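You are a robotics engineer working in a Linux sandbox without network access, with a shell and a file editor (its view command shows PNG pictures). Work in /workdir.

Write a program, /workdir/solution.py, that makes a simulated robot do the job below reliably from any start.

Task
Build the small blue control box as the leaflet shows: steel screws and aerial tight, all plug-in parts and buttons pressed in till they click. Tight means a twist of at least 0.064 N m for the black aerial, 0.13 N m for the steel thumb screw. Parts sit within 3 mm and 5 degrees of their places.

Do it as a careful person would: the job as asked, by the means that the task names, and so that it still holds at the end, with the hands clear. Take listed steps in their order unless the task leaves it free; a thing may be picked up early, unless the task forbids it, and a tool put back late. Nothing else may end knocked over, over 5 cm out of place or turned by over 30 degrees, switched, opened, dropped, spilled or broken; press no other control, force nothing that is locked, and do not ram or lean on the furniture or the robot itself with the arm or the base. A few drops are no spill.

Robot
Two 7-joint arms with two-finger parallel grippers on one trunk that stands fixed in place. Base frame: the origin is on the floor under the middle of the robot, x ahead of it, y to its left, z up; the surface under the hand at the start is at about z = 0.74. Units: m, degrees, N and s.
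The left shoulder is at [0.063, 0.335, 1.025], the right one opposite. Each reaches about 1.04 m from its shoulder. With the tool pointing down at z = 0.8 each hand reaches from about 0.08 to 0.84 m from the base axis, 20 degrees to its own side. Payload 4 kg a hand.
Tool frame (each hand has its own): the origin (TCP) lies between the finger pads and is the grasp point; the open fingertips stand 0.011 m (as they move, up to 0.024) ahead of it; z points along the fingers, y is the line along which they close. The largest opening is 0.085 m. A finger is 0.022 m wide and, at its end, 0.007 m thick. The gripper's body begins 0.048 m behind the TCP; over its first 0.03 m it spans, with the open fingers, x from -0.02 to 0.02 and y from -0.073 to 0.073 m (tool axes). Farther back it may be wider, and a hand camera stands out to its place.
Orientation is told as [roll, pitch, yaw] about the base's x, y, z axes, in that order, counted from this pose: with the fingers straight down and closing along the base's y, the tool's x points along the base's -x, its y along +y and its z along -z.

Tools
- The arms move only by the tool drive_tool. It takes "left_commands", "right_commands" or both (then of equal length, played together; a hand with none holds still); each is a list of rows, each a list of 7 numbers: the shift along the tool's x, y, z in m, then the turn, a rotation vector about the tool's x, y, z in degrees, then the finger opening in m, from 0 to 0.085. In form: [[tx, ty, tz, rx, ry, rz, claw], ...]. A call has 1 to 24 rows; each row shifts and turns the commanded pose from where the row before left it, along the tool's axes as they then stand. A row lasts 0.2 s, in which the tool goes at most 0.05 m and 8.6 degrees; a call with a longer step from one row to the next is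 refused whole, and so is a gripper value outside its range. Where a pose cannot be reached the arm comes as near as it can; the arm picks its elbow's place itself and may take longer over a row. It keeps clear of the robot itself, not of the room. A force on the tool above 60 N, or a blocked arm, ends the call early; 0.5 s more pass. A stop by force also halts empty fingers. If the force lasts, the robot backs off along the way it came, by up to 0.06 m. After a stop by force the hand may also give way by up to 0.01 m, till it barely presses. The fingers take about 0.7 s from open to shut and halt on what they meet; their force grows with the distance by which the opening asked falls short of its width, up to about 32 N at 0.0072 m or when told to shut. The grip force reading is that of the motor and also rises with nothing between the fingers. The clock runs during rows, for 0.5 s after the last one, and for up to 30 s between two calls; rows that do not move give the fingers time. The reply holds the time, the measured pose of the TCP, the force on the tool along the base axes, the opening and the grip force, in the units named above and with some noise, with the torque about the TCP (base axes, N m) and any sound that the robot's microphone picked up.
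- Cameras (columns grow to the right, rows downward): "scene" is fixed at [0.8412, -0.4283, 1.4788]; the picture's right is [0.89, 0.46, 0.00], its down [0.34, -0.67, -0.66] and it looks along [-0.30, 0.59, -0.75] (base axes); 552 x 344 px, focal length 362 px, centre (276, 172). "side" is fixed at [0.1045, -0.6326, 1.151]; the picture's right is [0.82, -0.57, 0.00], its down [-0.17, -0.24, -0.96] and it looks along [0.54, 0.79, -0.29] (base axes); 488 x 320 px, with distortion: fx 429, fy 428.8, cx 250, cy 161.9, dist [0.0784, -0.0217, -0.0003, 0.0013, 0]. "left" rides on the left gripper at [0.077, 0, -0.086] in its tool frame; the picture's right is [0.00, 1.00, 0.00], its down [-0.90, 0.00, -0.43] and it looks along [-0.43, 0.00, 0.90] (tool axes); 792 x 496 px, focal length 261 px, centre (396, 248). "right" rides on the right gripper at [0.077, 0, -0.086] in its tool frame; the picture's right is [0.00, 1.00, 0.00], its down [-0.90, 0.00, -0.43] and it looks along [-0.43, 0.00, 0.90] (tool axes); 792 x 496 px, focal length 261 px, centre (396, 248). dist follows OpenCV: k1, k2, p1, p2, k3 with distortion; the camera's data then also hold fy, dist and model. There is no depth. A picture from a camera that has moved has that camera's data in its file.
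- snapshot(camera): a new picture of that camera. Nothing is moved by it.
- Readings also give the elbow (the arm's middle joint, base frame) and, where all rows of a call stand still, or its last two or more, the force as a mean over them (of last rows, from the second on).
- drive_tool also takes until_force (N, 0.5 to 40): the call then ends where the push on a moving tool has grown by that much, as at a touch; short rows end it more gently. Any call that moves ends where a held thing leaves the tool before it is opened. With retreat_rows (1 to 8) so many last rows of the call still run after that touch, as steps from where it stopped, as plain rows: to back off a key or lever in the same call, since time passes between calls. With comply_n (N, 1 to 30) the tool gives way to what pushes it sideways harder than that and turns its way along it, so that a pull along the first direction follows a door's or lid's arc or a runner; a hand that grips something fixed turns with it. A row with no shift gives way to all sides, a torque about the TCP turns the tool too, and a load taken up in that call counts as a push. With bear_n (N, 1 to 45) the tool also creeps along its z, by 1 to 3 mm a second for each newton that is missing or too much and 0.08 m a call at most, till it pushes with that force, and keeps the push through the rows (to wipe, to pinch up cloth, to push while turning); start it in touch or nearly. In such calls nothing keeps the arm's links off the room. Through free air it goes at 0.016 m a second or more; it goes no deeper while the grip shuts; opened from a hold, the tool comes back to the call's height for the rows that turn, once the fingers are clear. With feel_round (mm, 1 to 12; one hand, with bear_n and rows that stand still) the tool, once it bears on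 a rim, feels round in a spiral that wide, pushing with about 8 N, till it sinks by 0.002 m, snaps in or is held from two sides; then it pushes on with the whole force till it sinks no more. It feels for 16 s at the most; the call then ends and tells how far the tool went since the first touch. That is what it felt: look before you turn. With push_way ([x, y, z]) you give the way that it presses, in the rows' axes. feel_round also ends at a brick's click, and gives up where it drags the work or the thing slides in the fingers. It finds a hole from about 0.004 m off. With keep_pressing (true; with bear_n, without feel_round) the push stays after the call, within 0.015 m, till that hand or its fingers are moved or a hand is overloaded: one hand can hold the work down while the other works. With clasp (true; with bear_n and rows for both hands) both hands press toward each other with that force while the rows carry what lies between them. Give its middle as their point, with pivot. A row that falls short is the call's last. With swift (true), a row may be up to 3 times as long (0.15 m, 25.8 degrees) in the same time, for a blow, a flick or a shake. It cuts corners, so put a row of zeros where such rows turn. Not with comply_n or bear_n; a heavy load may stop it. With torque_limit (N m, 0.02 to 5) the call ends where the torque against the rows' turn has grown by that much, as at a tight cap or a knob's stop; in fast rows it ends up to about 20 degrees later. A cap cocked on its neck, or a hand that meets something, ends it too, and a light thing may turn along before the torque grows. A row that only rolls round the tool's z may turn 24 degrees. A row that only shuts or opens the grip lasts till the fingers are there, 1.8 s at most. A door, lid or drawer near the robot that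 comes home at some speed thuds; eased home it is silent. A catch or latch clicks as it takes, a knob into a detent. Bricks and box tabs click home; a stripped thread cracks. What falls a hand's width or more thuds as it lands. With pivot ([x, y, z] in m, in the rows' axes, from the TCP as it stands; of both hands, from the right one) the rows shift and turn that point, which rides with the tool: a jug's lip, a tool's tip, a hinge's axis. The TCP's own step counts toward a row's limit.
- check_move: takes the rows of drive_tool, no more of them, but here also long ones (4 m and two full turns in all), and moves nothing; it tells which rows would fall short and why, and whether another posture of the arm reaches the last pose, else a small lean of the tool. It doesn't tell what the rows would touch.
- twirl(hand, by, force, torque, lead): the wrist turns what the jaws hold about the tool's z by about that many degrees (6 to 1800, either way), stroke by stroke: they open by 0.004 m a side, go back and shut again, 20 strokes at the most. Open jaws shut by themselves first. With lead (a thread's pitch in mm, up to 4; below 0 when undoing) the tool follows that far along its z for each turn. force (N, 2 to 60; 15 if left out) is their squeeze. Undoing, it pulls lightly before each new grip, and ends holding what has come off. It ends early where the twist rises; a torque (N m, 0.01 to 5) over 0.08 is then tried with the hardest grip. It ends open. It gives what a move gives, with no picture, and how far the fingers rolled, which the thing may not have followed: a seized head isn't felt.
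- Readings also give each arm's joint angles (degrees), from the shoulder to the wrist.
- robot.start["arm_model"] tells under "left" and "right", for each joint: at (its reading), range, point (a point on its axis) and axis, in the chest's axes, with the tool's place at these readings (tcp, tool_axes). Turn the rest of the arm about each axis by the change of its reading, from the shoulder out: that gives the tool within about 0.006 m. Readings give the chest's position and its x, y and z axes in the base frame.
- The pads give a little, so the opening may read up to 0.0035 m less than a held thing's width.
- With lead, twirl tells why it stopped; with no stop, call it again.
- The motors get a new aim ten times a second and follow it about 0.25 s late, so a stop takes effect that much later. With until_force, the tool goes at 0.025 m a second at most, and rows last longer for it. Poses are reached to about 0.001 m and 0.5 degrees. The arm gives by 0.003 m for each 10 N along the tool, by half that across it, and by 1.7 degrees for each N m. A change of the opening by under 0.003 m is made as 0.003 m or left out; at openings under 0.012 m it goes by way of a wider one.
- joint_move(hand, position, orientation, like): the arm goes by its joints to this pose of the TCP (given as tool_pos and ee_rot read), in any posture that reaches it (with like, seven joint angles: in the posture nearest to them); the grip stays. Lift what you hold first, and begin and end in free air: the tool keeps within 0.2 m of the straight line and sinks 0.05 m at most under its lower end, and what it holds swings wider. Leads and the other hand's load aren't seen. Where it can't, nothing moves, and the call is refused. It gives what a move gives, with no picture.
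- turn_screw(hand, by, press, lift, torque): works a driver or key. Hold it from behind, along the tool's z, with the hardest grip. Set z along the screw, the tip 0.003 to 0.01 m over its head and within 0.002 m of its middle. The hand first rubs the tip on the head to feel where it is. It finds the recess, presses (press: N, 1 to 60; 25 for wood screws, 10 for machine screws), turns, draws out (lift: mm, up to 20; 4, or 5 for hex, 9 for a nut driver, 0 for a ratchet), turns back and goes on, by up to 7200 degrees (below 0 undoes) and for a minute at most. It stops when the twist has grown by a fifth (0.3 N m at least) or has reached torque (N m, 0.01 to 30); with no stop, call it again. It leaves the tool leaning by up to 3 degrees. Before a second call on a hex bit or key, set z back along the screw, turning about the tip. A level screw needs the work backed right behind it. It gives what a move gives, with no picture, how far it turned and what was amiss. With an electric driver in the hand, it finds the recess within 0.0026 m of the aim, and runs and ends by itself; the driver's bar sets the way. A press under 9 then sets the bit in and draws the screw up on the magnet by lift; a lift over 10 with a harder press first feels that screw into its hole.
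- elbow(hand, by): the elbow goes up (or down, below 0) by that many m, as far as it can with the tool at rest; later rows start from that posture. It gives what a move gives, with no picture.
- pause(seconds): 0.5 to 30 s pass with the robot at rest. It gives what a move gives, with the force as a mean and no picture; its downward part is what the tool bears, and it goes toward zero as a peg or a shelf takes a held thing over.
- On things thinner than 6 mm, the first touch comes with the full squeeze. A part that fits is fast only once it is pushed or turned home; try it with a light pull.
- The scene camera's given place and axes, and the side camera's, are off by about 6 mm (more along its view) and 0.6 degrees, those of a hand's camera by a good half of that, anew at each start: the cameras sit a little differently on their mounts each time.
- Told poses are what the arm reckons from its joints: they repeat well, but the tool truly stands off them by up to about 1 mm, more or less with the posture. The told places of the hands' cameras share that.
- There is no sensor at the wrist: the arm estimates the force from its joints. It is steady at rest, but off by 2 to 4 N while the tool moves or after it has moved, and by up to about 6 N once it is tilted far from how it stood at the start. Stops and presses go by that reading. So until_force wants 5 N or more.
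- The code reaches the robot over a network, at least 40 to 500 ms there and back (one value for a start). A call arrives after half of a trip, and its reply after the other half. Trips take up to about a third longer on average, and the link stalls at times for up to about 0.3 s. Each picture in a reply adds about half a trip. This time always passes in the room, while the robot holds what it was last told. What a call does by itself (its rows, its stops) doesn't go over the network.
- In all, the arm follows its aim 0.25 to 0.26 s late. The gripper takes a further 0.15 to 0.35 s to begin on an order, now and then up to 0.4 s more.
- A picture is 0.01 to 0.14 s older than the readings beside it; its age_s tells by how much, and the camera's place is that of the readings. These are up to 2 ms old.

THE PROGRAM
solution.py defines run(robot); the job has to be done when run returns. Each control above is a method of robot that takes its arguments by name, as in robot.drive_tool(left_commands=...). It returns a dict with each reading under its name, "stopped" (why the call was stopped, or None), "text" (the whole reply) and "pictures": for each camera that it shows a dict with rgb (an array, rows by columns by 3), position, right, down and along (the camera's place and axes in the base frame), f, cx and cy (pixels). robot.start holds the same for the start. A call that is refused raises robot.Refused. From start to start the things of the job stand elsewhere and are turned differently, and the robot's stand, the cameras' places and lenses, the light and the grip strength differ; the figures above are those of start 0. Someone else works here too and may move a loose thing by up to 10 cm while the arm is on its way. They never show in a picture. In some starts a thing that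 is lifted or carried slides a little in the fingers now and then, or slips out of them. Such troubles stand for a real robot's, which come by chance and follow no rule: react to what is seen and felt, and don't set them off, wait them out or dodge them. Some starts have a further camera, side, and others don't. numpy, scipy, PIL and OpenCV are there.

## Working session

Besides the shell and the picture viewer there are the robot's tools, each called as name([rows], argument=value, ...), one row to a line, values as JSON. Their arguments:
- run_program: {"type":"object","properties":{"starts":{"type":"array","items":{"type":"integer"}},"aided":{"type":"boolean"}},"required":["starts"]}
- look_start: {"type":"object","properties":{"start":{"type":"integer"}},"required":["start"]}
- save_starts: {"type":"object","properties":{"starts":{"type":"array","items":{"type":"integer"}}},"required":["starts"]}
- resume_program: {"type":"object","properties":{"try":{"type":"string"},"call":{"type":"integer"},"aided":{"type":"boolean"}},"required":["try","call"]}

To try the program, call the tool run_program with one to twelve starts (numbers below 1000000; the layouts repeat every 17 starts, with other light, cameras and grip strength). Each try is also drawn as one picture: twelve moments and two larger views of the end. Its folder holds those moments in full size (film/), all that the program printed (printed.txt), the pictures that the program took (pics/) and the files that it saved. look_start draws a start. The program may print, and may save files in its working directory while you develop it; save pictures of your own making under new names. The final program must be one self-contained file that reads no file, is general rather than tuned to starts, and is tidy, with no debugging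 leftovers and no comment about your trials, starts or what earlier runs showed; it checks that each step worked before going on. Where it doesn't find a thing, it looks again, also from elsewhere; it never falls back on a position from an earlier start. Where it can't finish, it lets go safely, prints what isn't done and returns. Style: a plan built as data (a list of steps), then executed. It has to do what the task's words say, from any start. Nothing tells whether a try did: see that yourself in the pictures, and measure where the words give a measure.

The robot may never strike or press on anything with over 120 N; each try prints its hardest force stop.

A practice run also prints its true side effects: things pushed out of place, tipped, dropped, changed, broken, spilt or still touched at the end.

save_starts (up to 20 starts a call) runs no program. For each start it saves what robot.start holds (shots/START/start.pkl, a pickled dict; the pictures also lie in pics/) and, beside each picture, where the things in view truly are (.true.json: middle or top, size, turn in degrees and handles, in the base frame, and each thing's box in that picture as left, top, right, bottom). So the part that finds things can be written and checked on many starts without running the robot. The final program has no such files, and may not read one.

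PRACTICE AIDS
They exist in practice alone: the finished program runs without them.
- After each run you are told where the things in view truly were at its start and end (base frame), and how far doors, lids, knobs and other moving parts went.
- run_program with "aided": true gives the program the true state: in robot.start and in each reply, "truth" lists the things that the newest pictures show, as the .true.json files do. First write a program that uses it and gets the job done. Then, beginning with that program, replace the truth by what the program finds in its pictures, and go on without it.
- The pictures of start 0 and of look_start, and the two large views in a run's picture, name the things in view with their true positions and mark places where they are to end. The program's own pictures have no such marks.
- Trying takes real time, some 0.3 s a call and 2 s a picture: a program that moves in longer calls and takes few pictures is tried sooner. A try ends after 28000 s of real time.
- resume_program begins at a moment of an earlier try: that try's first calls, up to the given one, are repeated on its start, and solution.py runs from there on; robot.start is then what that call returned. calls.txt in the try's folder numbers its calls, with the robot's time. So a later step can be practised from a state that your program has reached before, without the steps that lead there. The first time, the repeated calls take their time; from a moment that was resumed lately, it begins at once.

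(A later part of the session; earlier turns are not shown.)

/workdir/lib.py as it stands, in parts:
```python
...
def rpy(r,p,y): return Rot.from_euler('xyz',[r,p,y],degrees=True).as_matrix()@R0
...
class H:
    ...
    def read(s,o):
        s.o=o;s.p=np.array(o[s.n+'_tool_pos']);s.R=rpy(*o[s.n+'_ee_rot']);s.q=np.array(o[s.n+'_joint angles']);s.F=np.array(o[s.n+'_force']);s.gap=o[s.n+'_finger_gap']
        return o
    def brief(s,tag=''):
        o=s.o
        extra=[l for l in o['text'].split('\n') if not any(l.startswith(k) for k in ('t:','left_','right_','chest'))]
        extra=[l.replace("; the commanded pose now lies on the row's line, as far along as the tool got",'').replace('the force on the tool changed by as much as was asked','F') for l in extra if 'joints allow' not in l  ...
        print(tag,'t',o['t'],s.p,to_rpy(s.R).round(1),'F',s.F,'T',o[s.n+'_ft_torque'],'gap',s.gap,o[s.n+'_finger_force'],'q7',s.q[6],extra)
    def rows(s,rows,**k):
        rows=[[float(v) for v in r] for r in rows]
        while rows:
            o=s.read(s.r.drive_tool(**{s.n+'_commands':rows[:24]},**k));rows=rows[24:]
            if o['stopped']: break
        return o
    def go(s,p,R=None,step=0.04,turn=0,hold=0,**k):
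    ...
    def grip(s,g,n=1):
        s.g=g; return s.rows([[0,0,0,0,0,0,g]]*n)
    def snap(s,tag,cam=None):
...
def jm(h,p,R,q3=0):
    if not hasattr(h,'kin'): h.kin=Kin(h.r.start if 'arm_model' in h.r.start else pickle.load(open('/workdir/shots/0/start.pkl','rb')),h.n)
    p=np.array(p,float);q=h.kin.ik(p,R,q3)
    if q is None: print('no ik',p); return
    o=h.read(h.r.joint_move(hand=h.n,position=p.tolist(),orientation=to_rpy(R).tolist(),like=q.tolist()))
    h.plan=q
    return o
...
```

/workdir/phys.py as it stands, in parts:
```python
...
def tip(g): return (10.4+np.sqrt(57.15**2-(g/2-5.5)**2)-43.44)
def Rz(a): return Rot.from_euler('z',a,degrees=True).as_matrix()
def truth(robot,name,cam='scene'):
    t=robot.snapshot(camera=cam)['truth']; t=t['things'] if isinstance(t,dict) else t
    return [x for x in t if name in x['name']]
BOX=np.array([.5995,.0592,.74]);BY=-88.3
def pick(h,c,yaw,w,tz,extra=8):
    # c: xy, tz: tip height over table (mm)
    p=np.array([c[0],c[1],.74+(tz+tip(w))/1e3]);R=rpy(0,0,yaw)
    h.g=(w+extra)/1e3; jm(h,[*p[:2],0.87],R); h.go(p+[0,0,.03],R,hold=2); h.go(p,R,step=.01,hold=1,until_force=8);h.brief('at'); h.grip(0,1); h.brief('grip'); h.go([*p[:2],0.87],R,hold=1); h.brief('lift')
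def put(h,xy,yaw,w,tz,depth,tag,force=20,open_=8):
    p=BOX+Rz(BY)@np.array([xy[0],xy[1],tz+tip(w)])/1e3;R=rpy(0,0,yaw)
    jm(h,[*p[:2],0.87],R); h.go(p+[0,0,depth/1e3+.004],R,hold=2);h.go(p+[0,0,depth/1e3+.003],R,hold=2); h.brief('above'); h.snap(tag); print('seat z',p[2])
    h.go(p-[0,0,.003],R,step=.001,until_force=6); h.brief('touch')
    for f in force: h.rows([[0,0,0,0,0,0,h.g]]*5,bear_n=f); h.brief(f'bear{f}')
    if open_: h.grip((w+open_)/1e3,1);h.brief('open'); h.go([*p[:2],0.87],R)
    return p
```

resume_program(try="010_start0", call=97, aided=true)

```text
start 0: the program ran to its end; ended at 454 s after 18 calls; force stops 0; side effects: none; picture: runs/012_start0/film.png
truly, at the start (base frame, m): blue control box middle [0.6, 0.059, 0.762], turned -88.0 degrees; circuit board middle [0.435, 0.255, 0.75], turned 138.0 degrees; blue box lid middle [0.622, -0.136, 0.756], turned -91.0 degrees; orange relay middle [0.408, 0.013, 0.753], turned -117.0 degrees; radio card middle [0.694, 0.285, 0.759], turned -95.0 degrees; battery pack middle [0.455, 0.112, 0.754], turned -77.0 degrees; steel thumb screw middle [0.522, 0.33, 0.752], turned -149.0 degrees; steel thumb screw middle [0.633, 0.369, 0.752], turned 15.0 degrees; marker tile middle [0.737, 0.082, 0.747], turned -90.0 degrees; green run button middle [0.515, -0.066, 0.747], turned -106.0 degrees; white home button middle [0.695, -0.023, 0.747], turned -151.0 degrees; black grip button middle [0.459, 0.172, 0.747], turned -23.0 degrees; red stop mushroom middle [0.495, 0.015, 0.754], turned -73.0 degrees; black aerial middle [0.729, 0.199, 0.791], turned -95.0 degrees; board rest middle [0.53, 0.225, 0.746], turned -90.0 degrees; small parts holder middle [0.712, 0.256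, 0.751], turned -95.0 degrees
truly, at the end (base frame, m): blue control box middle [0.595, 0.051, 0.762], turned -107.0 degrees; blue box lid middle [0.595, 0.051, 0.794], turned -107.0 degrees; steel thumb screw middle [0.617, -0.027, 0.79], turned 153.0 degrees; steel thumb screw middle [0.633, 0.369, 0.752], turned 15.0 degrees; marker tile middle [0.737, 0.082, 0.747], turned -90.0 degrees; green run button middle [0.515, -0.066, 0.747], turned -106.0 degrees; white home button middle [0.695, -0.023, 0.747], turned -151.0 degrees; black grip button middle [0.459, 0.172, 0.747], turned -23.0 degrees; red stop mushroom middle [0.495, 0.015, 0.754], turned -73.0 degrees; black aerial middle [0.729, 0.199, 0.791], turned -95.0 degrees; brass pinion middle [0.525, -0.345, 0.75], turned -90.0 degrees; control box leaflet middle [0.888, 0.062, 0.873], turned -87.0 degrees; gripper motor middle [0.525, -0.42, 0.764], turned -82.0 degrees; board rest middle [0.53, 0.225, 0.746], turned -90.0 degrees; toothed jaw middle [0.601, -0.357, 0.773], turned -85.0 degrees; small parts holder middle [0.712, 0.256, 0.751], turned -95.0 degrees
ue cont', [0.6, 0.058, 0.762], -88.0), ('steel thu', [0.646, -0.01, 0.79], -149.0)]
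twirl0.05 t 360.1 [ 0.646  -0.0104  0.818 ] [-0.8  0.7 90.4] F [ 1.1  0.5 -0.3] T [0.13, 0.2, -0.04] gap 0.0275 0.1 q7 54.4 ['fingers rolled: 2.0', 'strokes: 2', 'stopped: the twist at the wrist rose to the torque asked for']
[('blue cont', [0.6, 0.058, 0.762], -88.0), ('steel thu', [0.646, -0.01, 0.79], -152.0)]
twirl0.1 t 372.2 [ 0.646  -0.0102  0.8181] [-0.9  0.7 76.6] F [0.1 0.2 0.3] T [0.13, 0.08, 0.04] gap 0.0275 0.1 q7 67.4 ['fingers rolled: 2.0', 'strokes: 2', 'stopped: the twist at the wrist rose to the torque asked for']
[('blue cont', [0.6, 0.058, 0.762], -88.0), ('steel thu', [0.646, -0.01, 0.79], -166.0)]
twirl0.14 t 384.5 [ 0.646  -0.01    0.8181] [-0.9  0.7 70.8] F [ 0.8  0.6 -1.4] T [0.0, 0.06, -0.01] gap 0.0275 0.0 q7 72.8 ['fingers rolled: 2.0', 'strokes: 2', 'stopped: the twist at the wrist rose to the torque asked for']
[('blue cont', [0.6, 0.058, 0.762], -88.0), ('steel thu', [0.646, -0.01, 0.79], -173.0)]
twirl0.18 t 396.6 [ 0.6458 -0.01    0.8182] [-0.8  0.8 63.7] F [ 1.   0.2 -0.4] T [0.03, 0.19, -0.02] gap 0.0275 0.2 q7 79.5 ['fingers rolled: 2.0', 'strokes: 2', 'stopped: the twist at the wrist rose to the torque asked for']
[('blue cont', [0.6, 0.058, 0.762], -89.0), ('steel thu', [0.646, -0.01, 0.79], -178.0)]
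twirl0.22 t 408.6 [ 0.6459 -0.0096  0.8185] [-0.7  0.8 57.8] F [ 0.6  0.1 -1.8] T [0.08, 0.07, -0.08] gap 0.0275 0.0 q7 85.1 ['fingers rolled: 2.0', 'strokes: 2', 'stopped: the twist at the wrist rose to the torque asked for']
[('blue cont', [0.6, 0.058, 0.762], -89.0), ('steel thu', [0.645, -0.011, 0.79], 176.0)]
twirl0.3 t 426.1 [ 0.6416 -0.0116  0.8191] [-1.1  0.3 -1.9] F [ 0.2  0.9 -1.6] T [0.05, 0.08, -0.04] gap 0.0275 0.1 q7 140.6 ['fingers rolled: 120.0', 'strokes: 2']
[('blue cont', [0.595, 0.061, 0.762], -97.0), ('steel thu', [0.63, -0.013, 0.79], 164.0)]
twirl0.4 t 451.1 [ 0.6366 -0.0152  0.8165] [-0.6  1.1 58.5] F [ 0.6  0.4 -0.7] T [0.03, 0.16, 0.09] gap 0.0 25.6 q7 83.8 ['fingers rolled: 60.0', 'strokes: 1', 'stopped: the grip shut on nothing']
[('blue cont', [0.595, 0.051, 0.762], -107.0), ('steel thu', [0.617, -0.027, 0.79], 153.0)]
twirl0.6 t 453.7 [ 0.6366 -0.0153  0.8165] [-0.6  1.1 58.5] F [ 0.6  0.3 -0.9] T [0.02, 0.18, 0.09] gap 0.0 26.1 q7 83.8 ['fingers rolled: 0.0', 'strokes: 0', 'stopped: the jaws are shut, and hold nothing']
[('blue cont', [0.595, 0.051, 0.762], -107.0), ('steel thu', [0.617, -0.027, 0.79], 153.0)]
```

```bash
cd /workdir && d=$(ls -d runs/* | tail -1); echo $d; head -10 $d/printed.txt | cut -c1-500
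```

```text
runs/012_start0
{'name': 'steel thumb screw', 'centre': [0.646, -0.01, 0.79], 'size': [0.018, 0.018, 0.025], 'yaw': -149.0, 'tilt': 0, 'foot_top_z': [0.778, 0.803]}
[('blue cont', [0.6, 0.058, 0.762], -88.0), ('steel thu', [0.646, -0.01, 0.79], -149.0)]
twirl0.05 t 360.1 [ 0.646  -0.0104  0.818 ] [-0.8  0.7 90.4] F [ 1.1  0.5 -0.3] T [0.13, 0.2, -0.04] gap 0.0275 0.1 q7 54.4 ['fingers rolled: 2.0', 'strokes: 2', 'stopped: the twist at the wrist rose to the torque asked for']
[('blue cont', [0.6, 0.058, 0.762], -88.0), ('steel thu', [0.646, -0.01, 0.79], -152.0)]
twirl0.1 t 372.2 [ 0.646  -0.0102  0.8181] [-0.9  0.7 76.6] F [0.1 0.2 0.3] T [0.13, 0.08, 0.04] gap 0.0275 0.1 q7 67.4 ['fingers rolled: 2.0', 'strokes: 2', 'stopped: the twist at the wrist rose to the torque asked for']
[('blue cont', [0.6, 0.058, 0.762], -88.0), ('steel thu', [0.646, -0.01, 0.79], -166.0)]
twirl0.14 t 384.5 [ 0.646  -0.01    0.8181] [-0.9  0.7 70.8] F [ 0.8  0.6 -1.4] T [0.0, 0.06, -0.01] gap 0.0275 0.0 q7 72.8 ['fingers rolled: 2.0', 'strokes: 2', 'stopped: the twist at the wrist rose to the torque asked for']
[('blue cont', [0.6, 0.058, 0.762], -88.0), ('steel thu', [0.646, -0.01, 0.79], -173.0)]
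twirl0.18 t 396.6 [ 0.6458 -0.01    0.8182] [-0.8  0.8 63.7] F [ 1.   0.2 -0.4] T [0.03, 0.19, -0.02] gap 0.0275 0.2 q7 79.5 ['fingers rolled: 2.0', 'strokes: 2', 'stopped: the twist at the wrist rose to the torque asked for']
[('blue cont', [0.6, 0.058, 0.762], -89.0), ('steel thu', [0.646, -0.01, 0.79], -178.0)]
```

```bash
cd /workdir && tail -4 runs/011_start0/calls.txt && cat > solution.py <<'E'
import sys; sys.path.insert(0,'/workdir')
import phys
from phys import *
def show(robot,*names):
    t=truth(robot,'')
    print([(x['name'][:9],x['centre'],x['yaw'],x['tilt'],x['foot_top_z']) for x in t if any(n in x['name'] for n in names)])
def run(robot):
    L=H(robot,'left');R=H(robot,'right')
    phys.BOX=np.array([.6003,.0572,.74]);phys.BY=BY=-88.9
    L.go(L.p+[0,0,.03])
    pick(L,(.737,.082),-90,26,7,10); put(L,(37,16),BY,26,48+7,8,'tile',(8,12,16,20,24))
    pick(L,(.515,-.066),BY,22,4,10); put(L,(-32,-28),BY,22,52+4,10,'green',(8,12,16,20,24))
    pick(L,(.495,.0155),BY,38,14,10); put(L,(-4,18),BY,38,62+14,10,'mush',(8,12,16,20,24))
    show(robot,'tile','green','mush','blue control')
    c=np.array([.7117,.256,0])+Rz(-94.8)@np.array([.055,.022,0])
    h=L;w=15;p=np.array([c[0],c[1],.74+(14+8+tip(w))/1e3]);Rr=rpy(0,0,BY)
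    h.go([*h.p[:2],.9]);h.g=.028; jm(h,[*p[:2],0.9],Rr); h.go(p+[0,0,.07],Rr,hold=2);h.snap('aer0'); h.go(p,Rr,step=.01,hold=1,until_force=8);h.brief('at'); h.grip(0,1); h.brief('grip'); h.go([*p[:2],0.87],Rr,hold=1); h.brief('lift')
    put(L,(-60,36),BY,15,38+12.5+8,12,'aerial',(5,),open_=0)
    show(robot,'aerial','blue control')
    for i in range(6):
        L.read(robot.twirl(hand='left',by=720,force=15,torque=0.04,lead=0.7)); L.brief('twirl')
        show(robot,'blue control box','aerial')
        if 'stopped' in L.o['text']: break
    for tq in(0.06,0.09,0.12,0.15,0.18,0.21):
        L.read(robot.twirl(hand='left',by=40,force=15,torque=tq,lead=0.7)); L.brief(f'twirl{tq}')
        show(robot,'blue control box','aerial')
    L.g=0.03; L.go(L.p+[0,0,.09]); L.snap('done')
E
```

```text
98 360.0 s twirl
99 360.2 s snapshot
100 361.5 s drive_tool
101 361.7 s snapshot
```

resume_program(try="011_start0", call=101, aided=true)

```text
start 0: the program ran to its end; ended at 650 s after 84 calls; force stops 0; side effects: none; picture: runs/013_start0/film.png
truly, at the start (base frame, m): blue control box middle [0.6, 0.059, 0.762], turned -88.0 degrees; circuit board middle [0.435, 0.255, 0.75], turned 138.0 degrees; blue box lid middle [0.622, -0.136, 0.756], turned -91.0 degrees; orange relay middle [0.408, 0.013, 0.753], turned -117.0 degrees; radio card middle [0.694, 0.285, 0.759], turned -95.0 degrees; battery pack middle [0.455, 0.112, 0.754], turned -77.0 degrees; steel thumb screw middle [0.522, 0.33, 0.752], turned -149.0 degrees; steel thumb screw middle [0.633, 0.369, 0.752], turned 15.0 degrees; marker tile middle [0.737, 0.082, 0.747], turned -90.0 degrees; green run button middle [0.515, -0.066, 0.747], turned -106.0 degrees; white home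 button middle [0.695, -0.023, 0.747], turned -151.0 degrees; black grip button middle [0.459, 0.172, 0.747], turned -23.0 degrees; red stop mushroom middle [0.495, 0.015, 0.754], turned -73.0 degrees; black aerial middle [0.729, 0.199, 0.791], turned -95.0 degrees; board rest middle [0.53, 0.225, 0.746], turned -90.0 degrees; small parts holder middle [0.712, 0.256, 0.751], turned -95.0 degrees
truly, at the end (base frame, m): blue control box middle [0.596, 0.06, 0.762], turned -96.0 degrees; blue box lid middle [0.597, 0.06, 0.794], turned -96.0 degrees; steel thumb screw middle [0.633, -0.014, 0.79], turned 176.0 degrees; steel thumb screw middle [0.633, 0.369, 0.752], turned 15.0 degrees; marker tile middle [0.737, 0.082, 0.747], turned -90.0 degrees; green run button middle [0.572, 0.094, 0.8], turned -114.0 degrees; white home button middle [0.695, -0.023, 0.747], turned -151.0 degrees; black grip button middle [0.459, 0.172, 0.747], turned -23.0 degrees; red stop mushroom middle [0.615, 0.062, 0.816], turned -80.0 degrees; black aerial middle [0.639, 0.115, 0.829], turned -102.0 degrees; board rest middle [0.53, 0.225, 0.746], turned -90.0 degrees; small parts holder middle [0.712, 0.256, 0.751], turned -95.0 degrees; brass pinion middle [0.525, -0.345, 0.75], turned -90.0 degrees; control box leaflet middle [0.888, 0.062, 0.873], turned -87.0 degrees; gripper motor middle [0.525, -0.42, 0.764], turned -82.0 degrees; toothed jaw middle [0.601, -0.357, 0.773], turned -85.0 degrees
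 -97.0, 0, [0.792, 0.867])]
twirl t 576.3 [0.6356 0.1184 0.8239] [ -0.7  -0.1 170.8] F [ 2.4  0.5 -1.3] T [0.05, 0.35, 0.02] gap 0.0232 0.0 q7 -12.1 ['fingers rolled: 338.0', 'strokes: 5', 'stopped: the twist at the wrist rose to the torque asked for']
[('blue cont', [0.601, 0.058, 0.762], -89.0, 0, [0.74, 0.784]), ('black aer', [0.636, 0.119, 0.829], -78.0, 0, [0.791, 0.866])]
twirl0.06 t 588.2 [0.6356 0.1184 0.824 ] [ -0.8  -0.1 167.8] F [ 1.3 -0.2 -1.4] T [0.08, 0.15, -0.1] gap 0.022 0.1 q7 -9.6 ['fingers rolled: 2.0', 'strokes: 2', 'stopped: the twist at the wrist rose to the torque asked for']
[('blue cont', [0.601, 0.058, 0.762], -89.0, 0, [0.74, 0.784]), ('black aer', [0.636, 0.119, 0.829], -82.0, 0, [0.791, 0.866])]
twirl0.09 t 600.3 [0.6355 0.1184 0.824 ] [ -0.9  -0.1 162.4] F [ 0.9  0.7 -0.7] T [0.0, 0.04, -0.03] gap 0.022 0.1 q7 -5.0 ['fingers rolled: 2.0', 'strokes: 2', 'stopped: the twist at the wrist rose to the torque asked for']
[('blue cont', [0.601, 0.058, 0.762], -89.0, 0, [0.74, 0.784]), ('black aer', [0.636, 0.119, 0.829], -87.0, 0, [0.791, 0.866])]
twirl0.12 t 612.5 [0.6356 0.1183 0.8241] [ -1.    0.  152.1] F [ 1.   0.6 -1.4] T [-0.03, 0.15, -0.05] gap 0.022 0.0 q7 3.9 ['fingers rolled: 2.0', 'strokes: 2', 'stopped: the twist at the wrist rose to the torque asked for']
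[('blue cont', [0.601, 0.058, 0.762], -89.0, 0, [0.74, 0.784]), ('black aer', [0.636, 0.119, 0.829], -93.0, 0, [0.791, 0.866])]
twirl0.15 t 624.1 [0.6359 0.1178 0.8241] [ -0.9   0.1 149. ] F [ 0.6  0.4 -1.2] T [0.03, 0.16, -0.03] gap 0.022 0.0 q7 6.7 ['fingers rolled: 2.0', 'strokes: 2', 'stopped: the twist at the wrist rose to the torque asked for']
[('blue cont', [0.6, 0.058, 0.762], -91.0, 0, [0.74, 0.784]), ('black aer', [0.637, 0.118, 0.829], -96.0, 0, [0.791, 0.866])]
twirl0.18 t 636.1 [0.6358 0.1176 0.8243] [ -0.8   0.3 145.7] F [ 0.6  0.5 -1.7] T [-0.05, 0.03, -0.06] gap 0.022 0.0 q7 9.6 ['fingers rolled: 2.0', 'strokes: 2', 'stopped: the twist at the wrist rose to the torque asked for']
[('blue cont', [0.598, 0.059, 0.762], -93.0, 0, [0.74, 0.784]), ('black aer', [0.638, 0.117, 0.829], -99.0, 0, [0.791, 0.866])]
twirl0.21 t 647.7 [0.6361 0.1175 0.8241] [ -0.6   0.6 143.2] F [ 0.6  0.1 -1. ] T [0.17, 0.06, -0.04] gap 0.022 0.1 q7 11.9 ['fingers rolled: 2.0', 'strokes: 2', 'stopped: the twist at the wrist rose to the torque asked for']
[('blue cont', [0.596, 0.06, 0.762], -96.0, 0, [0.74, 0.784]), ('black aer', [0.639, 0.115, 0.829], -102.0, 0, [0.791, 0.866])]
```

```bash
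cd /workdir && d=$(ls -d runs/* | tail -1); echo $d; grep -v '^lift\|^at ' $d/printed.txt | head -52 | sed 's/T \[[^]]*\]//' | cut -c1-330
```

```text
runs/013_start0
no ik [0.737 0.082 0.87 ]
grip t 370.0 [0.7052 0.0502 0.8308] [ -0.4  -0.2 -35.8] F [ 0.8 -1.4 -1.7]  gap 0.0 26.4 q7 175.7 []
above t 389.3 [0.6172 0.0208 0.8292] [ -0.2   0.  -89.1] F [ 0.8  0.7 -1. ]  gap 0.0 26.1 q7 -120.0 []
seat z 0.8186157366910006
touch t 393.2 [0.617  0.0203 0.8155] [ -0.2   0.  -89.1] F [ 1.4 -0.1 -0.8]  gap 0.0 25.5 q7 -120.0 []
bear8 t 394.9 [0.6172 0.0203 0.8114] [ -0.1   0.  -89.1] F [-2.   2.2  8.3]  gap 0.0 22.1 q7 -119.9 []
bear12 t 396.6 [0.6172 0.0202 0.8114] [  0.    0.  -89.1] F [-3.7  3.2 12.5]  gap 0.0 21.7 q7 -119.9 []
bear16 t 398.3 [0.6173 0.0202 0.8113] [  0.    0.  -89.1] F [-5.3  4.1 16.8]  gap 0.0 21.8 q7 -119.9 []
bear20 t 400.0 [0.6174 0.0202 0.8113] [  0.    0.  -89.1] F [-6.9  5.1 21. ]  gap 0.0 21.0 q7 -119.9 []
bear24 t 401.7 [0.6175 0.0201 0.8113] [  0.    0.  -89.1] F [-7.9  5.7 23.9]  gap 0.0 22.1 q7 -120.0 []
open t 404.4 [0.6183 0.0207 0.8112] [  0.   -0.1 -89. ] F [-0.3  0.5 -4.4]  gap 0.036 0.0 q7 -119.9 []
grip t 412.8 [ 0.5146 -0.0656  0.7679] [  0.4   0.1 -88.9] F [ 1.1  0.6 -0.9]  gap 0.022 31.5 q7 -131.1 []
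above t 418.7 [0.5719 0.088  0.8331] [  0.3   0.2 -88.9] F [ 0.7  0.7 -0.7]  gap 0.022 31.7 q7 -115.3 []
seat z 0.8198447299369523
touch t 423.3 [0.5724 0.0878 0.821 ] [ -0.1  -0.1 -89. ] F [0.3 0.2 0.2]  gap 0.022 31.9 q7 -114.8 ['stopped in row 17 (left hand): F']
bear8 t 425.0 [0.5725 0.0877 0.8207] [  0.   -0.2 -89. ] F [-1.1  0.3  7.4]  gap 0.022 31.2 q7 -114.7 []
bear12 t 426.7 [0.5722 0.0877 0.8197] [  0.1  -0.1 -89. ] F [-3.4  1.2 11. ]  gap 0.022 31.5 q7 -114.8 ['heard: snap']
bear16 t 428.4 [0.5722 0.0877 0.8197] [  0.2  -0.2 -89. ] F [-4.1  1.8 15.3]  gap 0.022 30.9 q7 -114.7 []
bear20 t 430.1 [0.5722 0.0876 0.8196] [  0.2  -0.2 -89. ] F [-5.7  2.7 20.3]  gap 0.022 32.7 q7 -114.7 []
bear24 t 431.8 [0.5722 0.0876 0.8188] [  0.1  -0.3 -88.9] F [-6.8  3.3 22.5]  gap 0.022 31.2 q7 -114.6 []
open t 433.6 [0.5721 0.0877 0.8188] [  0.2  -0.3 -89. ] F [ 0.2  0.5 -0.5]  gap 0.0304 0.0 q7 -114.6 []
grip t 441.8 [0.495  0.0157 0.7768] [  0.2  -0.1 -88.8] F [ 0.8 -0.7 -1.8]  gap 0.0377 31.8 q7 -126.5 []
above t 448.6 [0.618  0.0624 0.8518] [ -0.2  -0.3 -88.8] F [ 0.8  1.  -1.2]  gap 0.0377 32.0 q7 -116.0 []
seat z 0.8384926255457096
touch t 453.1 [0.6183 0.0604 0.8398] [  0.2  -0.1 -88.9] F [ 2.7 -1.4 -0.1]  gap 0.0377 31.1 q7 -116.2 ['stopped in row 17 (left hand): F']
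bear8 t 454.9 [0.6185 0.0605 0.8396] [  0.2   0.  -89.1] F [-0.2 -1.8  8.1]  gap 0.0377 32.0 q7 -116.1 []
bear12 t 456.6 [0.6185 0.0602 0.8389] [  0.2   0.  -89. ] F [-1.7 -0.7 11.2]  gap 0.0377 31.4 q7 -116.1 ['heard: snap']
bear16 t 458.3 [0.6185 0.0602 0.8388] [  0.2   0.  -89. ] F [-3.8  0.4 16.8]  gap 0.0377 31.8 q7 -116.1 []
bear20 t 460.0 [0.6186 0.0602 0.8388] [  0.2   0.  -89. ] F [-4.9  0.6 19.7]  gap 0.0377 31.6 q7 -116.1 []
bear24 t 461.7 [0.6187 0.0602 0.8388] [  0.2   0.  -89. ] F [-6.1  1.6 23.8]  gap 0.0377 31.4 q7 -116.1 []
open t 463.9 [0.6185 0.0604 0.8388] [  0.2   0.  -89. ] F [ 1.3  1.1 -0.8]  gap 0.0464 0.1 q7 -116.0 []
[('blue cont', [0.6, 0.056, 0.762], -90.0, 0, [0.74, 0.784]), ('marker ti', [0.737, 0.082, 0.747], -90.0, 0, [0.74, 0.755]), ('green run', [0.572, 0.088, 0.8], -107.0, 0, [0.792, 0.807]), ('red stop ', [0.619, 0.06, 0.816], -74.0, 0, [0.802, 0.83])]
grip t 475.4 [0.729  0.1983 0.7857] [ -0.1  -0.1 -88.7] F [ 1.   2.  -1.1]  gap 0.0148 31.8 q7 -101.9 []
above t 482.4 [0.6353 0.118  0.8377] [ -0.1  -0.1 -88.7] F [ 0.   0.3 -1.1]  gap 0.0148 31.8 q7 -111.2 []
seat z 0.8225749936531556
touch t 486.5 [0.6357 0.1165 0.8255] [  0.   -0.2 -88.8] F [ 2.  -1.6  0.5]  gap 0.0148 31.6 q7 -111.1 ['stopped in row 15 (left hand): F']
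bear5 t 488.2 [0.6357 0.1165 0.8254] [  0.   -0.2 -88.7] F [ 0.8 -1.1  4.5]  gap 0.0148 31.8 q7 -111.1 []
[('blue cont', [0.6, 0.057, 0.762], -89.0, 0, [0.74, 0.784]), ('black aer', [0.636, 0.117, 0.832], -95.0, 0, [0.794, 0.869])]
twirl t 536.7 [0.6357 0.1179 0.8243] [-0.2 -0.4 90.9] F [ 1.1  1.  -0.8]  gap 0.0235 0.2 q7 55.5 ['fingers rolled: 720.0', 'strokes: 5']
[('blue cont', [0.601, 0.057, 0.762], -89.0, 0, [0.74, 0.784]), ('black aer', [0.636, 0.118, 0.83], -97.0, 0, [0.792, 0.867])]
twirl t 576.3 [0.6356 0.1184 0.8239] [ -0.7  -0.1 170.8] F [ 2.4  0.5 -1.3]  gap 0.0232 0.0 q7 -12.1 ['fingers rolled: 338.0', 'strokes: 5', 'stopped: the twist at the wrist rose to the torque asked for']
[('blue cont', [0.601, 0.058, 0.762], -89.0, 0, [0.74, 0.784]), ('black aer', [0.636, 0.119, 0.829], -78.0, 0, [0.791, 0.866])]
twirl0.06 t 588.2 [0.6356 0.1184 0.824 ] [ -0.8  -0.1 167.8] F [ 1.3 -0.2 -1.4]  gap 0.022 0.1 q7 -9.6 ['fingers rolled: 2.0', 'strokes: 2', 'stopped: the twist at the wrist rose to the torque asked for']
[('blue cont', [0.601, 0.058, 0.762], -89.0, 0, [0.74, 0.784]), ('black aer', [0.636, 0.119, 0.829], -82.0, 0, [0.791, 0.866])]
twirl0.09 t 600.3 [0.6355 0.1184 0.824 ] [ -0.9  -0.1 162.4] F [ 0.9  0.7 -0.7]  gap 0.022 0.1 q7 -5.0 ['fingers rolled: 2.0', 'strokes: 2', 'stopped: the twist at the wrist rose to the torque asked for']
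[('blue cont', [0.601, 0.058, 0.762], -89.0, 0, [0.74, 0.784]), ('black aer', [0.636, 0.119, 0.829], -87.0, 0, [0.791, 0.866])]
twirl0.12 t 612.5 [0.6356 0.1183 0.8241] [ -1.    0.  152.1] F [ 1.   0.6 -1.4]  gap 0.022 0.0 q7 3.9 ['fingers rolled: 2.0', 'strokes: 2', 'stopped: the twist at the wrist rose to the torque asked for']
[('blue cont', [0.601, 0.058, 0.762], -89.0, 0, [0.74, 0.784]), ('black aer', [0.636, 0.119, 0.829], -93.0, 0, [0.791, 0.866])]
twirl0.15 t 624.1 [0.6359 0.1178 0.8241] [ -0.9   0.1 149. ] F [ 0.6  0.4 -1.2]  gap 0.022 0.0 q7 6.7 ['fingers rolled: 2.0', 'strokes: 2', 'stopped: the twist at the wrist rose to the torque asked for']
[('blue cont', [0.6, 0.058, 0.762], -91.0, 0, [0.74, 0.784]), ('black aer', [0.637, 0.118, 0.829], -96.0, 0, [0.791, 0.866])]
twirl0.18 t 636.1 [0.6358 0.1176 0.8243] [ -0.8   0.3 145.7] F [ 0.6  0.5 -1.7]  gap 0.022 0.0 q7 9.6 ['fingers rolled: 2.0', 'strokes: 2', 'stopped: the twist at the wrist rose to the torque asked for']
[('blue cont', [0.598, 0.059, 0.762], -93.0, 0, [0.74, 0.784]), ('black aer', [0.638, 0.117, 0.829], -99.0, 0, [0.791, 0.866])]
```

```bash
cd /workdir && cat > solution.py <<'E'
import sys; sys.path.insert(0,'/workdir')
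import phys
from phys import *
def show(robot,*names):
    t=truth(robot,'')
    print([(x['name'][:9],x['centre'],x['yaw']) for x in t if any(n in x['name'] for n in names)][:2])
def run(robot):
    L=H(robot,'left');R=H(robot,'right')
    L.grip(0,1);L.brief('grip')
    L.rows([[0,0,0,0,0,0,0]]*5,bear_n=15,keep_pressing=False);L.brief('bear')
    for tq in(0.05,0.1,0.15,0.2,0.25,0.3,0.4,0.5,0.6):
        L.rows([[0,0,0,0,0,0,0]]*3+[[0,0,0,0,0,1.5,0]]*21,bear_n=15,torque_limit=0.05 if tq<0.35 else 0.1); L.brief(f'turn{tq}')
        show(robot,'blue control box','screw')
E
```

```text
(no output)
```

resume_program(try="010_start0", call=97, aided=true)

```text
start 0: the program ran to its end; ended at 378 s after 20 calls; force stops 0; side effects: cb screw0 is still touched; picture: runs/014_start0/film.png
truly, at the start (base frame, m): blue control box middle [0.6, 0.059, 0.762], turned -88.0 degrees; circuit board middle [0.435, 0.255, 0.75], turned 138.0 degrees; blue box lid middle [0.622, -0.136, 0.756], turned -91.0 degrees; orange relay middle [0.408, 0.013, 0.753], turned -117.0 degrees; radio card middle [0.694, 0.285, 0.759], turned -95.0 degrees; battery pack middle [0.455, 0.112, 0.754], turned -77.0 degrees; steel thumb screw middle [0.522, 0.33, 0.752], turned -149.0 degrees; steel thumb screw middle [0.633, 0.369, 0.752], turned 15.0 degrees; marker tile middle [0.737, 0.082, 0.747], turned -90.0 degrees; green run button middle [0.515, -0.066, 0.747], turned -106.0 degrees; white home button middle [0.695, -0.023, 0.747], turned -151.0 degrees; black grip button middle [0.459, 0.172, 0.747], turned -23.0 degrees; red stop mushroom middle [0.495, 0.015, 0.754], turned -73.0 degrees; black aerial middle [0.729, 0.199, 0.791], turned -95.0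 degrees; board rest middle [0.53, 0.225, 0.746], turned -90.0 degrees; small parts holder middle [0.712, 0.256, 0.751], turned -95.0 degrees
truly, at the end (base frame, m): blue control box middle [0.627, 0.066, 0.763], turned -103.0 degrees; blue box lid middle [0.628, 0.065, 0.795], turned -103.0 degrees; steel thumb screw middle [0.655, -0.012, 0.79], turned 170.0 degrees; steel thumb screw middle [0.633, 0.369, 0.752], turned 15.0 degrees; marker tile middle [0.737, 0.082, 0.747], turned -90.0 degrees; green run button middle [0.515, -0.066, 0.747], turned -106.0 degrees; white home button middle [0.695, -0.023, 0.747], turned -151.0 degrees; black grip button middle [0.459, 0.172, 0.747], turned -23.0 degrees; red stop mushroom middle [0.495, 0.015, 0.754], turned -73.0 degrees; black aerial middle [0.729, 0.199, 0.791], turned -95.0 degrees; brass pinion middle [0.525, -0.345, 0.75], turned -90.0 degrees; control box leaflet middle [0.888, 0.062, 0.873], turned -87.0 degrees; gripper motor middle [0.525, -0.42, 0.764], turned -82.0 degrees; toothed jaw middle [0.601, -0.357, 0.773], turned -85.0 degrees; board rest middle [0.53, 0.225, 0.746], turned -90.0 degrees; small parts holder middle [0.712, 0.256, 0.751], turned -95.0 degrees
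.6474 -0.0104  0.8175] [-1.1  0.9 80.7] F [-0.8 -0.1 -1.9] T [0.08, 0.18, -0.04] gap 0.018 31.5 q7 63.6 ['stopped in row 11 (left hand): the torque grew by the amount asked; the commanded pose is now the measured one']
[('blue cont', [0.606, 0.06, 0.763], -92.0), ('steel thu', [0.648, -0.011, 0.79], -161.0)]
turn0.15 t 360.0 [ 0.6482 -0.0106  0.8175] [-1.3  1.  75. ] F [ 0.  -0.1 -2.3] T [0.3, 0.25, -0.03] gap 0.018 32.1 q7 69.0 ['stopped in row 9 (left hand): the torque grew by the amount asked; the commanded pose is now the measured one']
[('blue cont', [0.61, 0.062, 0.763], -94.0), ('steel thu', [0.649, -0.011, 0.79], -166.0)]
turn0.2 t 362.0 [ 0.6495 -0.0106  0.8169] [-1.2  1.1 74.6] F [ 0.2  0.2 -2.1] T [0.12, 0.2, -0.11] gap 0.018 31.5 q7 69.5 ['stopped in row 5 (left hand): the torque grew by the amount asked; the commanded pose is now the measured one']
[('blue cont', [0.611, 0.061, 0.762], -94.0), ('steel thu', [0.65, -0.011, 0.79], -167.0)]
turn0.25 t 363.9 [ 0.6506 -0.0106  0.817 ] [-1.1  1.2 74.6] F [-0.3  0.9 -0.9] T [0.19, 0.23, -0.06] gap 0.018 32.1 q7 69.7 ['stopped in row 5 (left hand): the torque grew by the amount asked; the commanded pose is now the measured one']
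[('blue cont', [0.612, 0.061, 0.762], -95.0), ('steel thu', [0.651, -0.011, 0.79], -167.0)]
turn0.3 t 366.0 [ 0.6508 -0.0106  0.8169] [-1.   1.3 74. ] F [ 0.3  0.9 -1.1] T [0.0, 0.34, -0.15] gap 0.0177 31.7 q7 70.3 ['stopped in row 5 (left hand): the torque grew by the amount asked; the commanded pose is now the measured one']
[('blue cont', [0.614, 0.062, 0.762], -95.0), ('steel thu', [0.651, -0.011, 0.79], -168.0)]
turn0.4 t 368.1 [ 0.6516 -0.0107  0.8168] [-1.1  1.4 73.6] F [-0.4  1.2 -1.6] T [-0.03, 0.13, -0.01] gap 0.018 31.9 q7 70.9 ['stopped in row 4 (left hand): the torque grew by the amount asked; the commanded pose is now the measured one']
[('blue cont', [0.614, 0.062, 0.762], -95.0), ('steel thu', [0.652, -0.011, 0.79], -169.0)]
turn0.5 t 372.2 [ 0.6524 -0.0109  0.8163] [-1.2  1.2 65.6] F [-0.8  1.  -1.1] T [0.11, 0.17, 0.11] gap 0.018 32.2 q7 78.4 ['stopped in row 10 (left hand): the torque grew by the amount asked; the commanded pose is now the measured one']
[('blue cont', [0.62, 0.064, 0.762], -99.0), ('steel thu', [0.653, -0.011, 0.79], -176.0)]
turn0.6 t 378.0 [ 0.6542 -0.0117  0.8134] [-1.6  0.4 34.4] F [-5.2  4.8 14.3] T [0.25, 0.57, 0.16] gap 0.018 31.4 q7 107.6 []
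[('blue cont', [0.627, 0.066, 0.763], -103.0), ('steel thu', [0.655, -0.012, 0.79], 170.0)]
```

```bash
cd /workdir && d=$(ls -d runs/* | tail -1); echo $d; head -8 $d/printed.txt | cut -c1-330
```

```text
runs/014_start0
grip t 348.9 [ 0.646  -0.0104  0.8179] [-0.8  0.7 91.5] F [ 1.5  0.  -1.1] T [0.18, 0.25, -0.04] gap 0.018 31.6 q7 53.4 []
bear t 350.7 [ 0.6467 -0.0104  0.818 ] [-0.9  0.8 91.6] F [-4.3  3.7 16. ] T [0.31, 0.5, 0.02] gap 0.018 31.6 q7 53.4 []
turn0.05 t 352.6 [ 0.6463 -0.0105  0.818 ] [-1.   0.8 89.2] F [ 0.   0.6 -1.2] T [-0.09, 0.16, 0.0] gap 0.018 31.5 q7 55.5 ['stopped in row 6 (left hand): the torque grew by the amount asked; the commanded pose is now the measured one']
[('blue cont', [0.601, 0.058, 0.762], -89.0), ('steel thu', [0.647, -0.01, 0.79], -152.0)]
turn0.1 t 356.1 [ 0.6474 -0.0104  0.8175] [-1.1  0.9 80.7] F [-0.8 -0.1 -1.9] T [0.08, 0.18, -0.04] gap 0.018 31.5 q7 63.6 ['stopped in row 11 (left hand): the torque grew by the amount asked; the commanded pose is now the measured one']
[('blue cont', [0.606, 0.06, 0.763], -92.0), ('steel thu', [0.648, -0.011, 0.79], -161.0)]
turn0.15 t 360.0 [ 0.6482 -0.0106  0.8175] [-1.3  1.  75. ] F [ 0.  -0.1 -2.3] T [0.3, 0.25, -0.03] gap 0.018 32.1 q7 69.0 ['stopped in row 9 (left hand): the torque grew by the amount asked; the commanded pose is now the measured one']
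[('blue cont', [0.61, 0.062, 0.763], -94.0), ('steel thu', [0.649, -0.011, 0.79], -166.0)]
```

```bash
cd /workdir && grep -n twirl runs/013_start0/calls.txt | tail -9; cat > solution.py <<'E'
import sys; sys.path.insert(0,'/workdir')
import phys
from phys import *
def show(robot,*names):
    t=truth(robot,'')
    t=[x for x in t if any(n in x['name'] for n in names)]
    print([(x['name'][:9],x['centre'],x['yaw']) for x in t],'rel',[(x['yaw']-t[0]['yaw']+180)%360-180 for x in t[1:]])
def run(robot):
    L=H(robot,'left');R=H(robot,'right')
    phys.BOX=np.array([.6005,.0578,.74]);phys.BY=BY=-89
    p=phys.BOX+Rz(BY)@np.array([.037,-.008,.048])
    Rr=Rz(90)@rpy(0,-35,0)
    print(Rr[:,2])
    R.g=0;R.grip(0)
    jm(R,p-Rr[:,2]*.024+[0,0,.08],Rr);R.brief('pre')
    R.go(p-Rr[:,2]*.024+[0,0,.01],Rr,hold=1);R.go(p-Rr[:,2]*.024-[0,0,.003],Rr,step=.001,until_force=6);R.brief('touch')
    R.go(R.p-[0,0,.003],Rr,step=.001,hold=2);R.brief('press')
    show(robot,'blue control box','aerial')
    for tq in(0.06,0.09,0.12,0.15,0.18,0.21,0.25,0.3,0.4):
        L.read(robot.twirl(hand='left',by=40,force=15,torque=tq,lead=0.7)); L.brief(f'twirl{tq}')
        show(robot,'blue control box','aerial')
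    R.read(L.o);R.brief()
E
```

```text
98:98 360.0 s twirl
168:168 536.7 s twirl
170:170 576.3 s twirl
172:172 588.2 s twirl
174:174 600.3 s twirl
176:176 612.5 s twirl
178:178 624.1 s twirl
180:180 636.1 s twirl
182:182 647.7 s twirl
```

resume_program(try="013_start0", call=171, aided=true)

```text
start 0: the program ran to its end; ended at 691 s after 24 calls; force stops 0; side effects: cb lid is still touched; picture: runs/015_start0/film.png
truly, at the start (base frame, m): blue control box middle [0.6, 0.059, 0.762], turned -88.0 degrees; circuit board middle [0.435, 0.255, 0.75], turned 138.0 degrees; blue box lid middle [0.622, -0.136, 0.756], turned -91.0 degrees; orange relay middle [0.408, 0.013, 0.753], turned -117.0 degrees; radio card middle [0.694, 0.285, 0.759], turned -95.0 degrees; battery pack middle [0.455, 0.112, 0.754], turned -77.0 degrees; steel thumb screw middle [0.522, 0.33, 0.752], turned -149.0 degrees; steel thumb screw middle [0.633, 0.369, 0.752], turned 15.0 degrees; marker tile middle [0.737, 0.082, 0.747], turned -90.0 degrees; green run button middle [0.515, -0.066, 0.747], turned -106.0 degrees; white home button middle [0.695, -0.023, 0.747], turned -151.0 degrees; black grip button middle [0.459, 0.172, 0.747], turned -23.0 degrees; red stop mushroom middle [0.495, 0.015, 0.754], turned -73.0 degrees; black aerial middle [0.729, 0.199, 0.791], turned -95.0 degrees; board rest middle [0.53, 0.225, 0.746], turned -90.0 degrees; small parts holder middle [0.712, 0.256, 0.751], turned -95.0 degrees
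truly, at the end (base frame, m): blue control box middle [0.6, 0.058, 0.762], turned -89.0 degrees; blue box lid middle [0.601, 0.058, 0.794], turned -89.0 degrees; steel thumb screw middle [0.646, -0.01, 0.79], turned -176.0 degrees; steel thumb screw middle [0.633, 0.369, 0.752], turned 15.0 degrees; marker tile middle [0.737, 0.082, 0.747], turned -90.0 degrees; green run button middle [0.572, 0.089, 0.8], turned -115.0 degrees; white home button middle [0.695, -0.023, 0.747], turned -151.0 degrees; black grip button middle [0.459, 0.172, 0.747], turned -23.0 degrees; red stop mushroom middle [0.619, 0.062, 0.816], turned -73.0 degrees; black aerial middle [0.635, 0.119, 0.829], turned -95.0 degrees; board rest middle [0.53, 0.225, 0.746], turned -90.0 degrees; small parts holder middle [0.711, 0.256, 0.751], turned -95.0 degrees; control box leaflet middle [0.888, 0.062, 0.873], turned -87.0 degrees; brass pinion middle [0.525, -0.345, 0.75], turned -90.0 degrees; toothed jaw middle [0.601, -0.357, 0.773], turned -85.0 degrees; toothed jaw middle [0.673, -0.359, 0.773], turned -94.0 degrees
0.1] T [0.07, 0.09, -0.07] gap 0.022 0.0 q7 -5.2 ['fingers rolled: 2.0', 'strokes: 2', 'stopped: the twist at the wrist rose to the torque asked for']
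[('blue cont', [0.6, 0.058, 0.762], -89.0), ('black aer', [0.635, 0.118, 0.829], -88.0)] rel [1.0]
twirl0.12 t 629.4 [0.6341 0.1187 0.8283] [ -0.4  -0.1 154.1] F [-0.2  0.8 -1.3] T [-0.06, -0.04, 0.05] gap 0.0197 0.0 q7 2.5 ['fingers rolled: 2.0', 'strokes: 2', 'stopped: the twist at the wrist rose to the torque asked for']
[('blue cont', [0.6, 0.058, 0.762], -89.0), ('black aer', [0.635, 0.118, 0.829], -93.0)] rel [-4.0]
twirl0.15 t 641.2 [0.634  0.1189 0.8289] [ -0.5   0.  147.2] F [ 0.2  0.4 -1.2] T [0.11, 0.15, -0.07] gap 0.0197 0.1 q7 8.5 ['fingers rolled: 2.0', 'strokes: 2', 'stopped: the twist at the wrist rose to the torque asked for']
[('blue cont', [0.6, 0.058, 0.762], -89.0), ('black aer', [0.635, 0.118, 0.829], -93.0)] rel [-4.0]
twirl0.18 t 653.9 [0.6342 0.1196 0.8292] [ -0.4   0.1 127. ] F [ 1.4  0.1 -0.3] T [0.12, 0.35, -0.03] gap 0.0197 0.1 q7 26.2 ['fingers rolled: 17.0', 'strokes: 2', 'stopped: the twist at the wrist rose to the torque asked for']
[('blue cont', [0.6, 0.058, 0.762], -89.0), ('black aer', [0.636, 0.118, 0.829], -94.0)] rel [-5.0]
twirl0.21 t 668.4 [0.635  0.1206 0.8296] [-0.4 -0.2 96.3] F [ 0.4  1.6 -0.7] T [-0.14, 0.11, 0.01] gap 0.0197 0.1 q7 53.1 ['fingers rolled: 21.0', 'strokes: 2', 'stopped: the twist at the wrist rose to the torque asked for']
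[('blue cont', [0.601, 0.058, 0.762], -89.0), ('black aer', [0.636, 0.118, 0.829], -95.0)] rel [-6.0]
twirl0.25 t 675.5 [0.6374 0.1222 0.8294] [-0.5 -0.5 56. ] F [ 0.  -0.2 -1.2] T [0.27, 0.01, -0.07] gap 0.0197 0.1 q7 88.7 ['fingers rolled: 40.0', 'strokes: 1']
[('blue cont', [0.601, 0.058, 0.762], -89.0), ('black aer', [0.636, 0.118, 0.829], -95.0)] rel [-6.0]
twirl0.3 t 683.9 [0.6392 0.12   0.829 ] [ 0.  -0.7 16.3] F [ 1.2  0.1 -0.4] T [-0.05, 0.16, -0.03] gap 0.0191 0.0 q7 125.2 ['fingers rolled: 40.0', 'strokes: 1']
[('blue cont', [0.6, 0.058, 0.762], -89.0), ('black aer', [0.635, 0.118, 0.829], -95.0)] rel [-6.0]
twirl0.4 t 690.7 [0.6388 0.1169 0.8289] [  0.2  -0.4 -23.6] F [ 1.2  0.6 -0.7] T [0.07, 0.21, -0.06] gap 0.0197 0.1 q7 162.0 ['fingers rolled: 40.0', 'strokes: 1']
[('blue cont', [0.6, 0.058, 0.762], -89.0), ('black aer', [0.635, 0.119, 0.829], -95.0)] rel [-6.0]
 t 690.7 [0.5933 0.007  0.8139] [ -0.2 -34.8  90.4] F [ 0.1 -2.4  4.9] T [0.01, -0.03, 0.1] gap 0.0 21.8 q7 -72.7 ['fingers rolled: 40.0', 'strokes: 1']
```

```bash
cd /workdir && d=$(ls -d runs/* | tail -1); echo $d; head -15 $d/printed.txt | cut -c1-300
```

```text
runs/015_start0
[ 0.      0.5736 -0.8192]
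pre t 588.6 [0.5931 0.0067 0.8876] [ -0.3 -34.9  90.4] F [ 0.5 -2.2 -0.5] T [-0.03, -0.15, 0.05] gap 0.0 22.9 q7 -79.7 []
touch t 592.4 [0.5928 0.0066 0.8141] [  0.2 -35.1  89.6] F [ 0.4 -2.6  0. ] T [0.05, -0.09, 0.14] gap 0.0 22.9 q7 -72.8 ['stopped in row 9 (right hand): F']
press t 594.3 [0.593  0.0069 0.8141] [ -0.1 -34.8  90.3] F [-0.7 -3.   5.1] T [0.04, -0.01, 0.2] gap 0.0 21.7 q7 -72.8 []
[('blue cont', [0.6, 0.058, 0.762], -89.0), ('black aer', [0.635, 0.118, 0.829], -79.0)] rel [10.0]
twirl0.06 t 605.8 [0.6353 0.1179 0.8259] [ -0.9  -0.1 167.5] F [ 0.8  1.1 -0.7] T [-0.12, 0.13, -0.03] gap 0.022 0.1 q7 -9.5 ['fingers rolled: 2.0', 'strokes: 2', 'stopped: the twist at the wrist rose to the torque asked for']
[('blue cont', [0.6, 0.058, 0.762], -89.0), ('black aer', [0.635, 0.118, 0.829], -82.0)] rel [7.0]
twirl0.09 t 617.6 [0.6346 0.118  0.8263] [ -1.2  -0.1 162.3] F [ 0.7  0.2 -0.1] T [0.07, 0.09, -0.07] gap 0.022 0.0 q7 -5.2 ['fingers rolled: 2.0', 'strokes: 2', 'stopped: the twist at the wrist rose to the torque asked for']
[('blue cont', [0.6, 0.058, 0.762], -89.0), ('black aer', [0.635, 0.118, 0.829], -88.0)] rel [1.0]
twirl0.12 t 629.4 [0.6341 0.1187 0.8283] [ -0.4  -0.1 154.1] F [-0.2  0.8 -1.3] T [-0.06, -0.04, 0.05] gap 0.0197 0.0 q7 2.5 ['fingers rolled: 2.0', 'strokes: 2', 'stopped: the twist at the wrist rose to the torque asked for']
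[('blue cont', [0.6, 0.058, 0.762], -89.0), ('black aer', [0.635, 0.118, 0.829], -93.0)] rel [-4.0]
twirl0.15 t 641.2 [0.634  0.1189 0.8289] [ -0.5   0.  147.2] F [ 0.2  0.4 -1.2] T [0.11, 0.15, -0.07] gap 0.0197 0.1 q7 8.5 ['fingers rolled: 2.0', 'strokes: 2', 'stopped: the twist at the wrist rose to the torque asked for']
[('blue cont', [0.6, 0.058, 0.762], -89.0), ('black aer', [0.635, 0.118, 0.829], -93.0)] rel [-4.0]
twirl0.18 t 653.9 [0.6342 0.1196 0.8292] [ -0.4   0.1 127. ] F [ 1.4  0.1 -0.3] T [0.12, 0.35, -0.03] gap 0.0197 0.1 q7 26.2 ['fingers rolled: 17.0', 'strokes: 2', 'stopped: the twist at the wrist rose to the torque asked for']
[('blue cont', [0.6, 0.058, 0.762], -89.0), ('black aer', [0.636, 0.118, 0.829], -94.0)] rel [-5.0]
```

```bash
cd /workdir && cat > solution.py <<'E'
import sys; sys.path.insert(0,'/workdir')
import phys
from phys import *
def show(robot,*names):
    t=truth(robot,'')
    t=[x for x in t if any(n in x['name'] for n in names)]
    print([(x['name'][:9],x['centre'],x['yaw']) for x in t],'rel',[(x['yaw']-t[0]['yaw']+180)%360-180 for x in t[1:]])
    return t
def run(robot):
    L=H(robot,'left');R=H(robot,'right')
    phys.BOX=BOX=np.array([.6003,.0572,.74]);phys.BY=BY=-88.9
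    L.go(L.p+[0,0,.03])
    # tile, hand leaning outward by 15 degrees
    h=L;Rr=rpy(0,-15,0);print(Rr[:,2]);p=np.array([.737,.082,.74+.010])-Rr[:,2]*tip(26)/1e3;h.g=.036
    jm(h,p+[0,0,.06],Rr);h.go(p+[0,0,.02],Rr,hold=1);h.go(p,Rr,step=.01,hold=1,until_force=8);h.grip(0);h.brief('grip');h.go(p+[0,0,.1],Rr)
    Rr=Rz(BY+90)@Rr;p=BOX+Rz(BY)@np.array([.037,.016,.058])-Rr[:,2]*tip(26)/1e3
    jm(h,p+[0,0,.04],Rr);h.go(p+[0,0,.01],Rr,hold=2);h.snap('tile');h.go(p-[0,0,.003],Rr,step=.001,until_force=6);h.brief('touch');print('seat',p)
    for f in(8,12,16,20,24): h.rows([[0,0,0,0,0,0,0]]*5,bear_n=f,push_way=(Rr.T@[0,0,-1]).tolist()); h.brief(f'bear{f}')
    h.grip(.036);h.go(p+[0,0,.06],Rr)
    t=show(robot,'blue control','tile')
    pick(L,(.633,.369),BY,18,15,12); put(L,(-69,-44),BY,18,39+15,8,'screw',(5,),open_=0)
    L.read(robot.twirl(hand='left',by=1800,force=15,torque=0.05,lead=0.8)); L.brief('twirl')
    L.read(robot.twirl(hand='left',by=1800,force=15,torque=0.05,lead=0.8)); L.brief('twirl')
    show(robot,'blue control box','screw')
    for tq in(0.2,0.2,0.24):
        L.read(robot.twirl(hand='left',by=50,force=15,torque=tq,lead=0.8)); L.brief(f'twirl{tq}')
        t=show(robot,'blue control box','screw')
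    L.g=0.03; L.go(L.p+[0,0,.06])
    b=np.array(t[0]['centre']);y=t[0]['yaw']
    pick(L,b+Rz(y)@np.array([-.004,.018,0]),y,38,50,10)
    L.go(L.p+[-.075,0.08,0],rpy(0,0,y+40));L.go([*L.p[:2],.81],step=.005,until_force=6);L.grip(.05);L.go(L.p+[0,0,.1])
E
```

```text
(no output)
```

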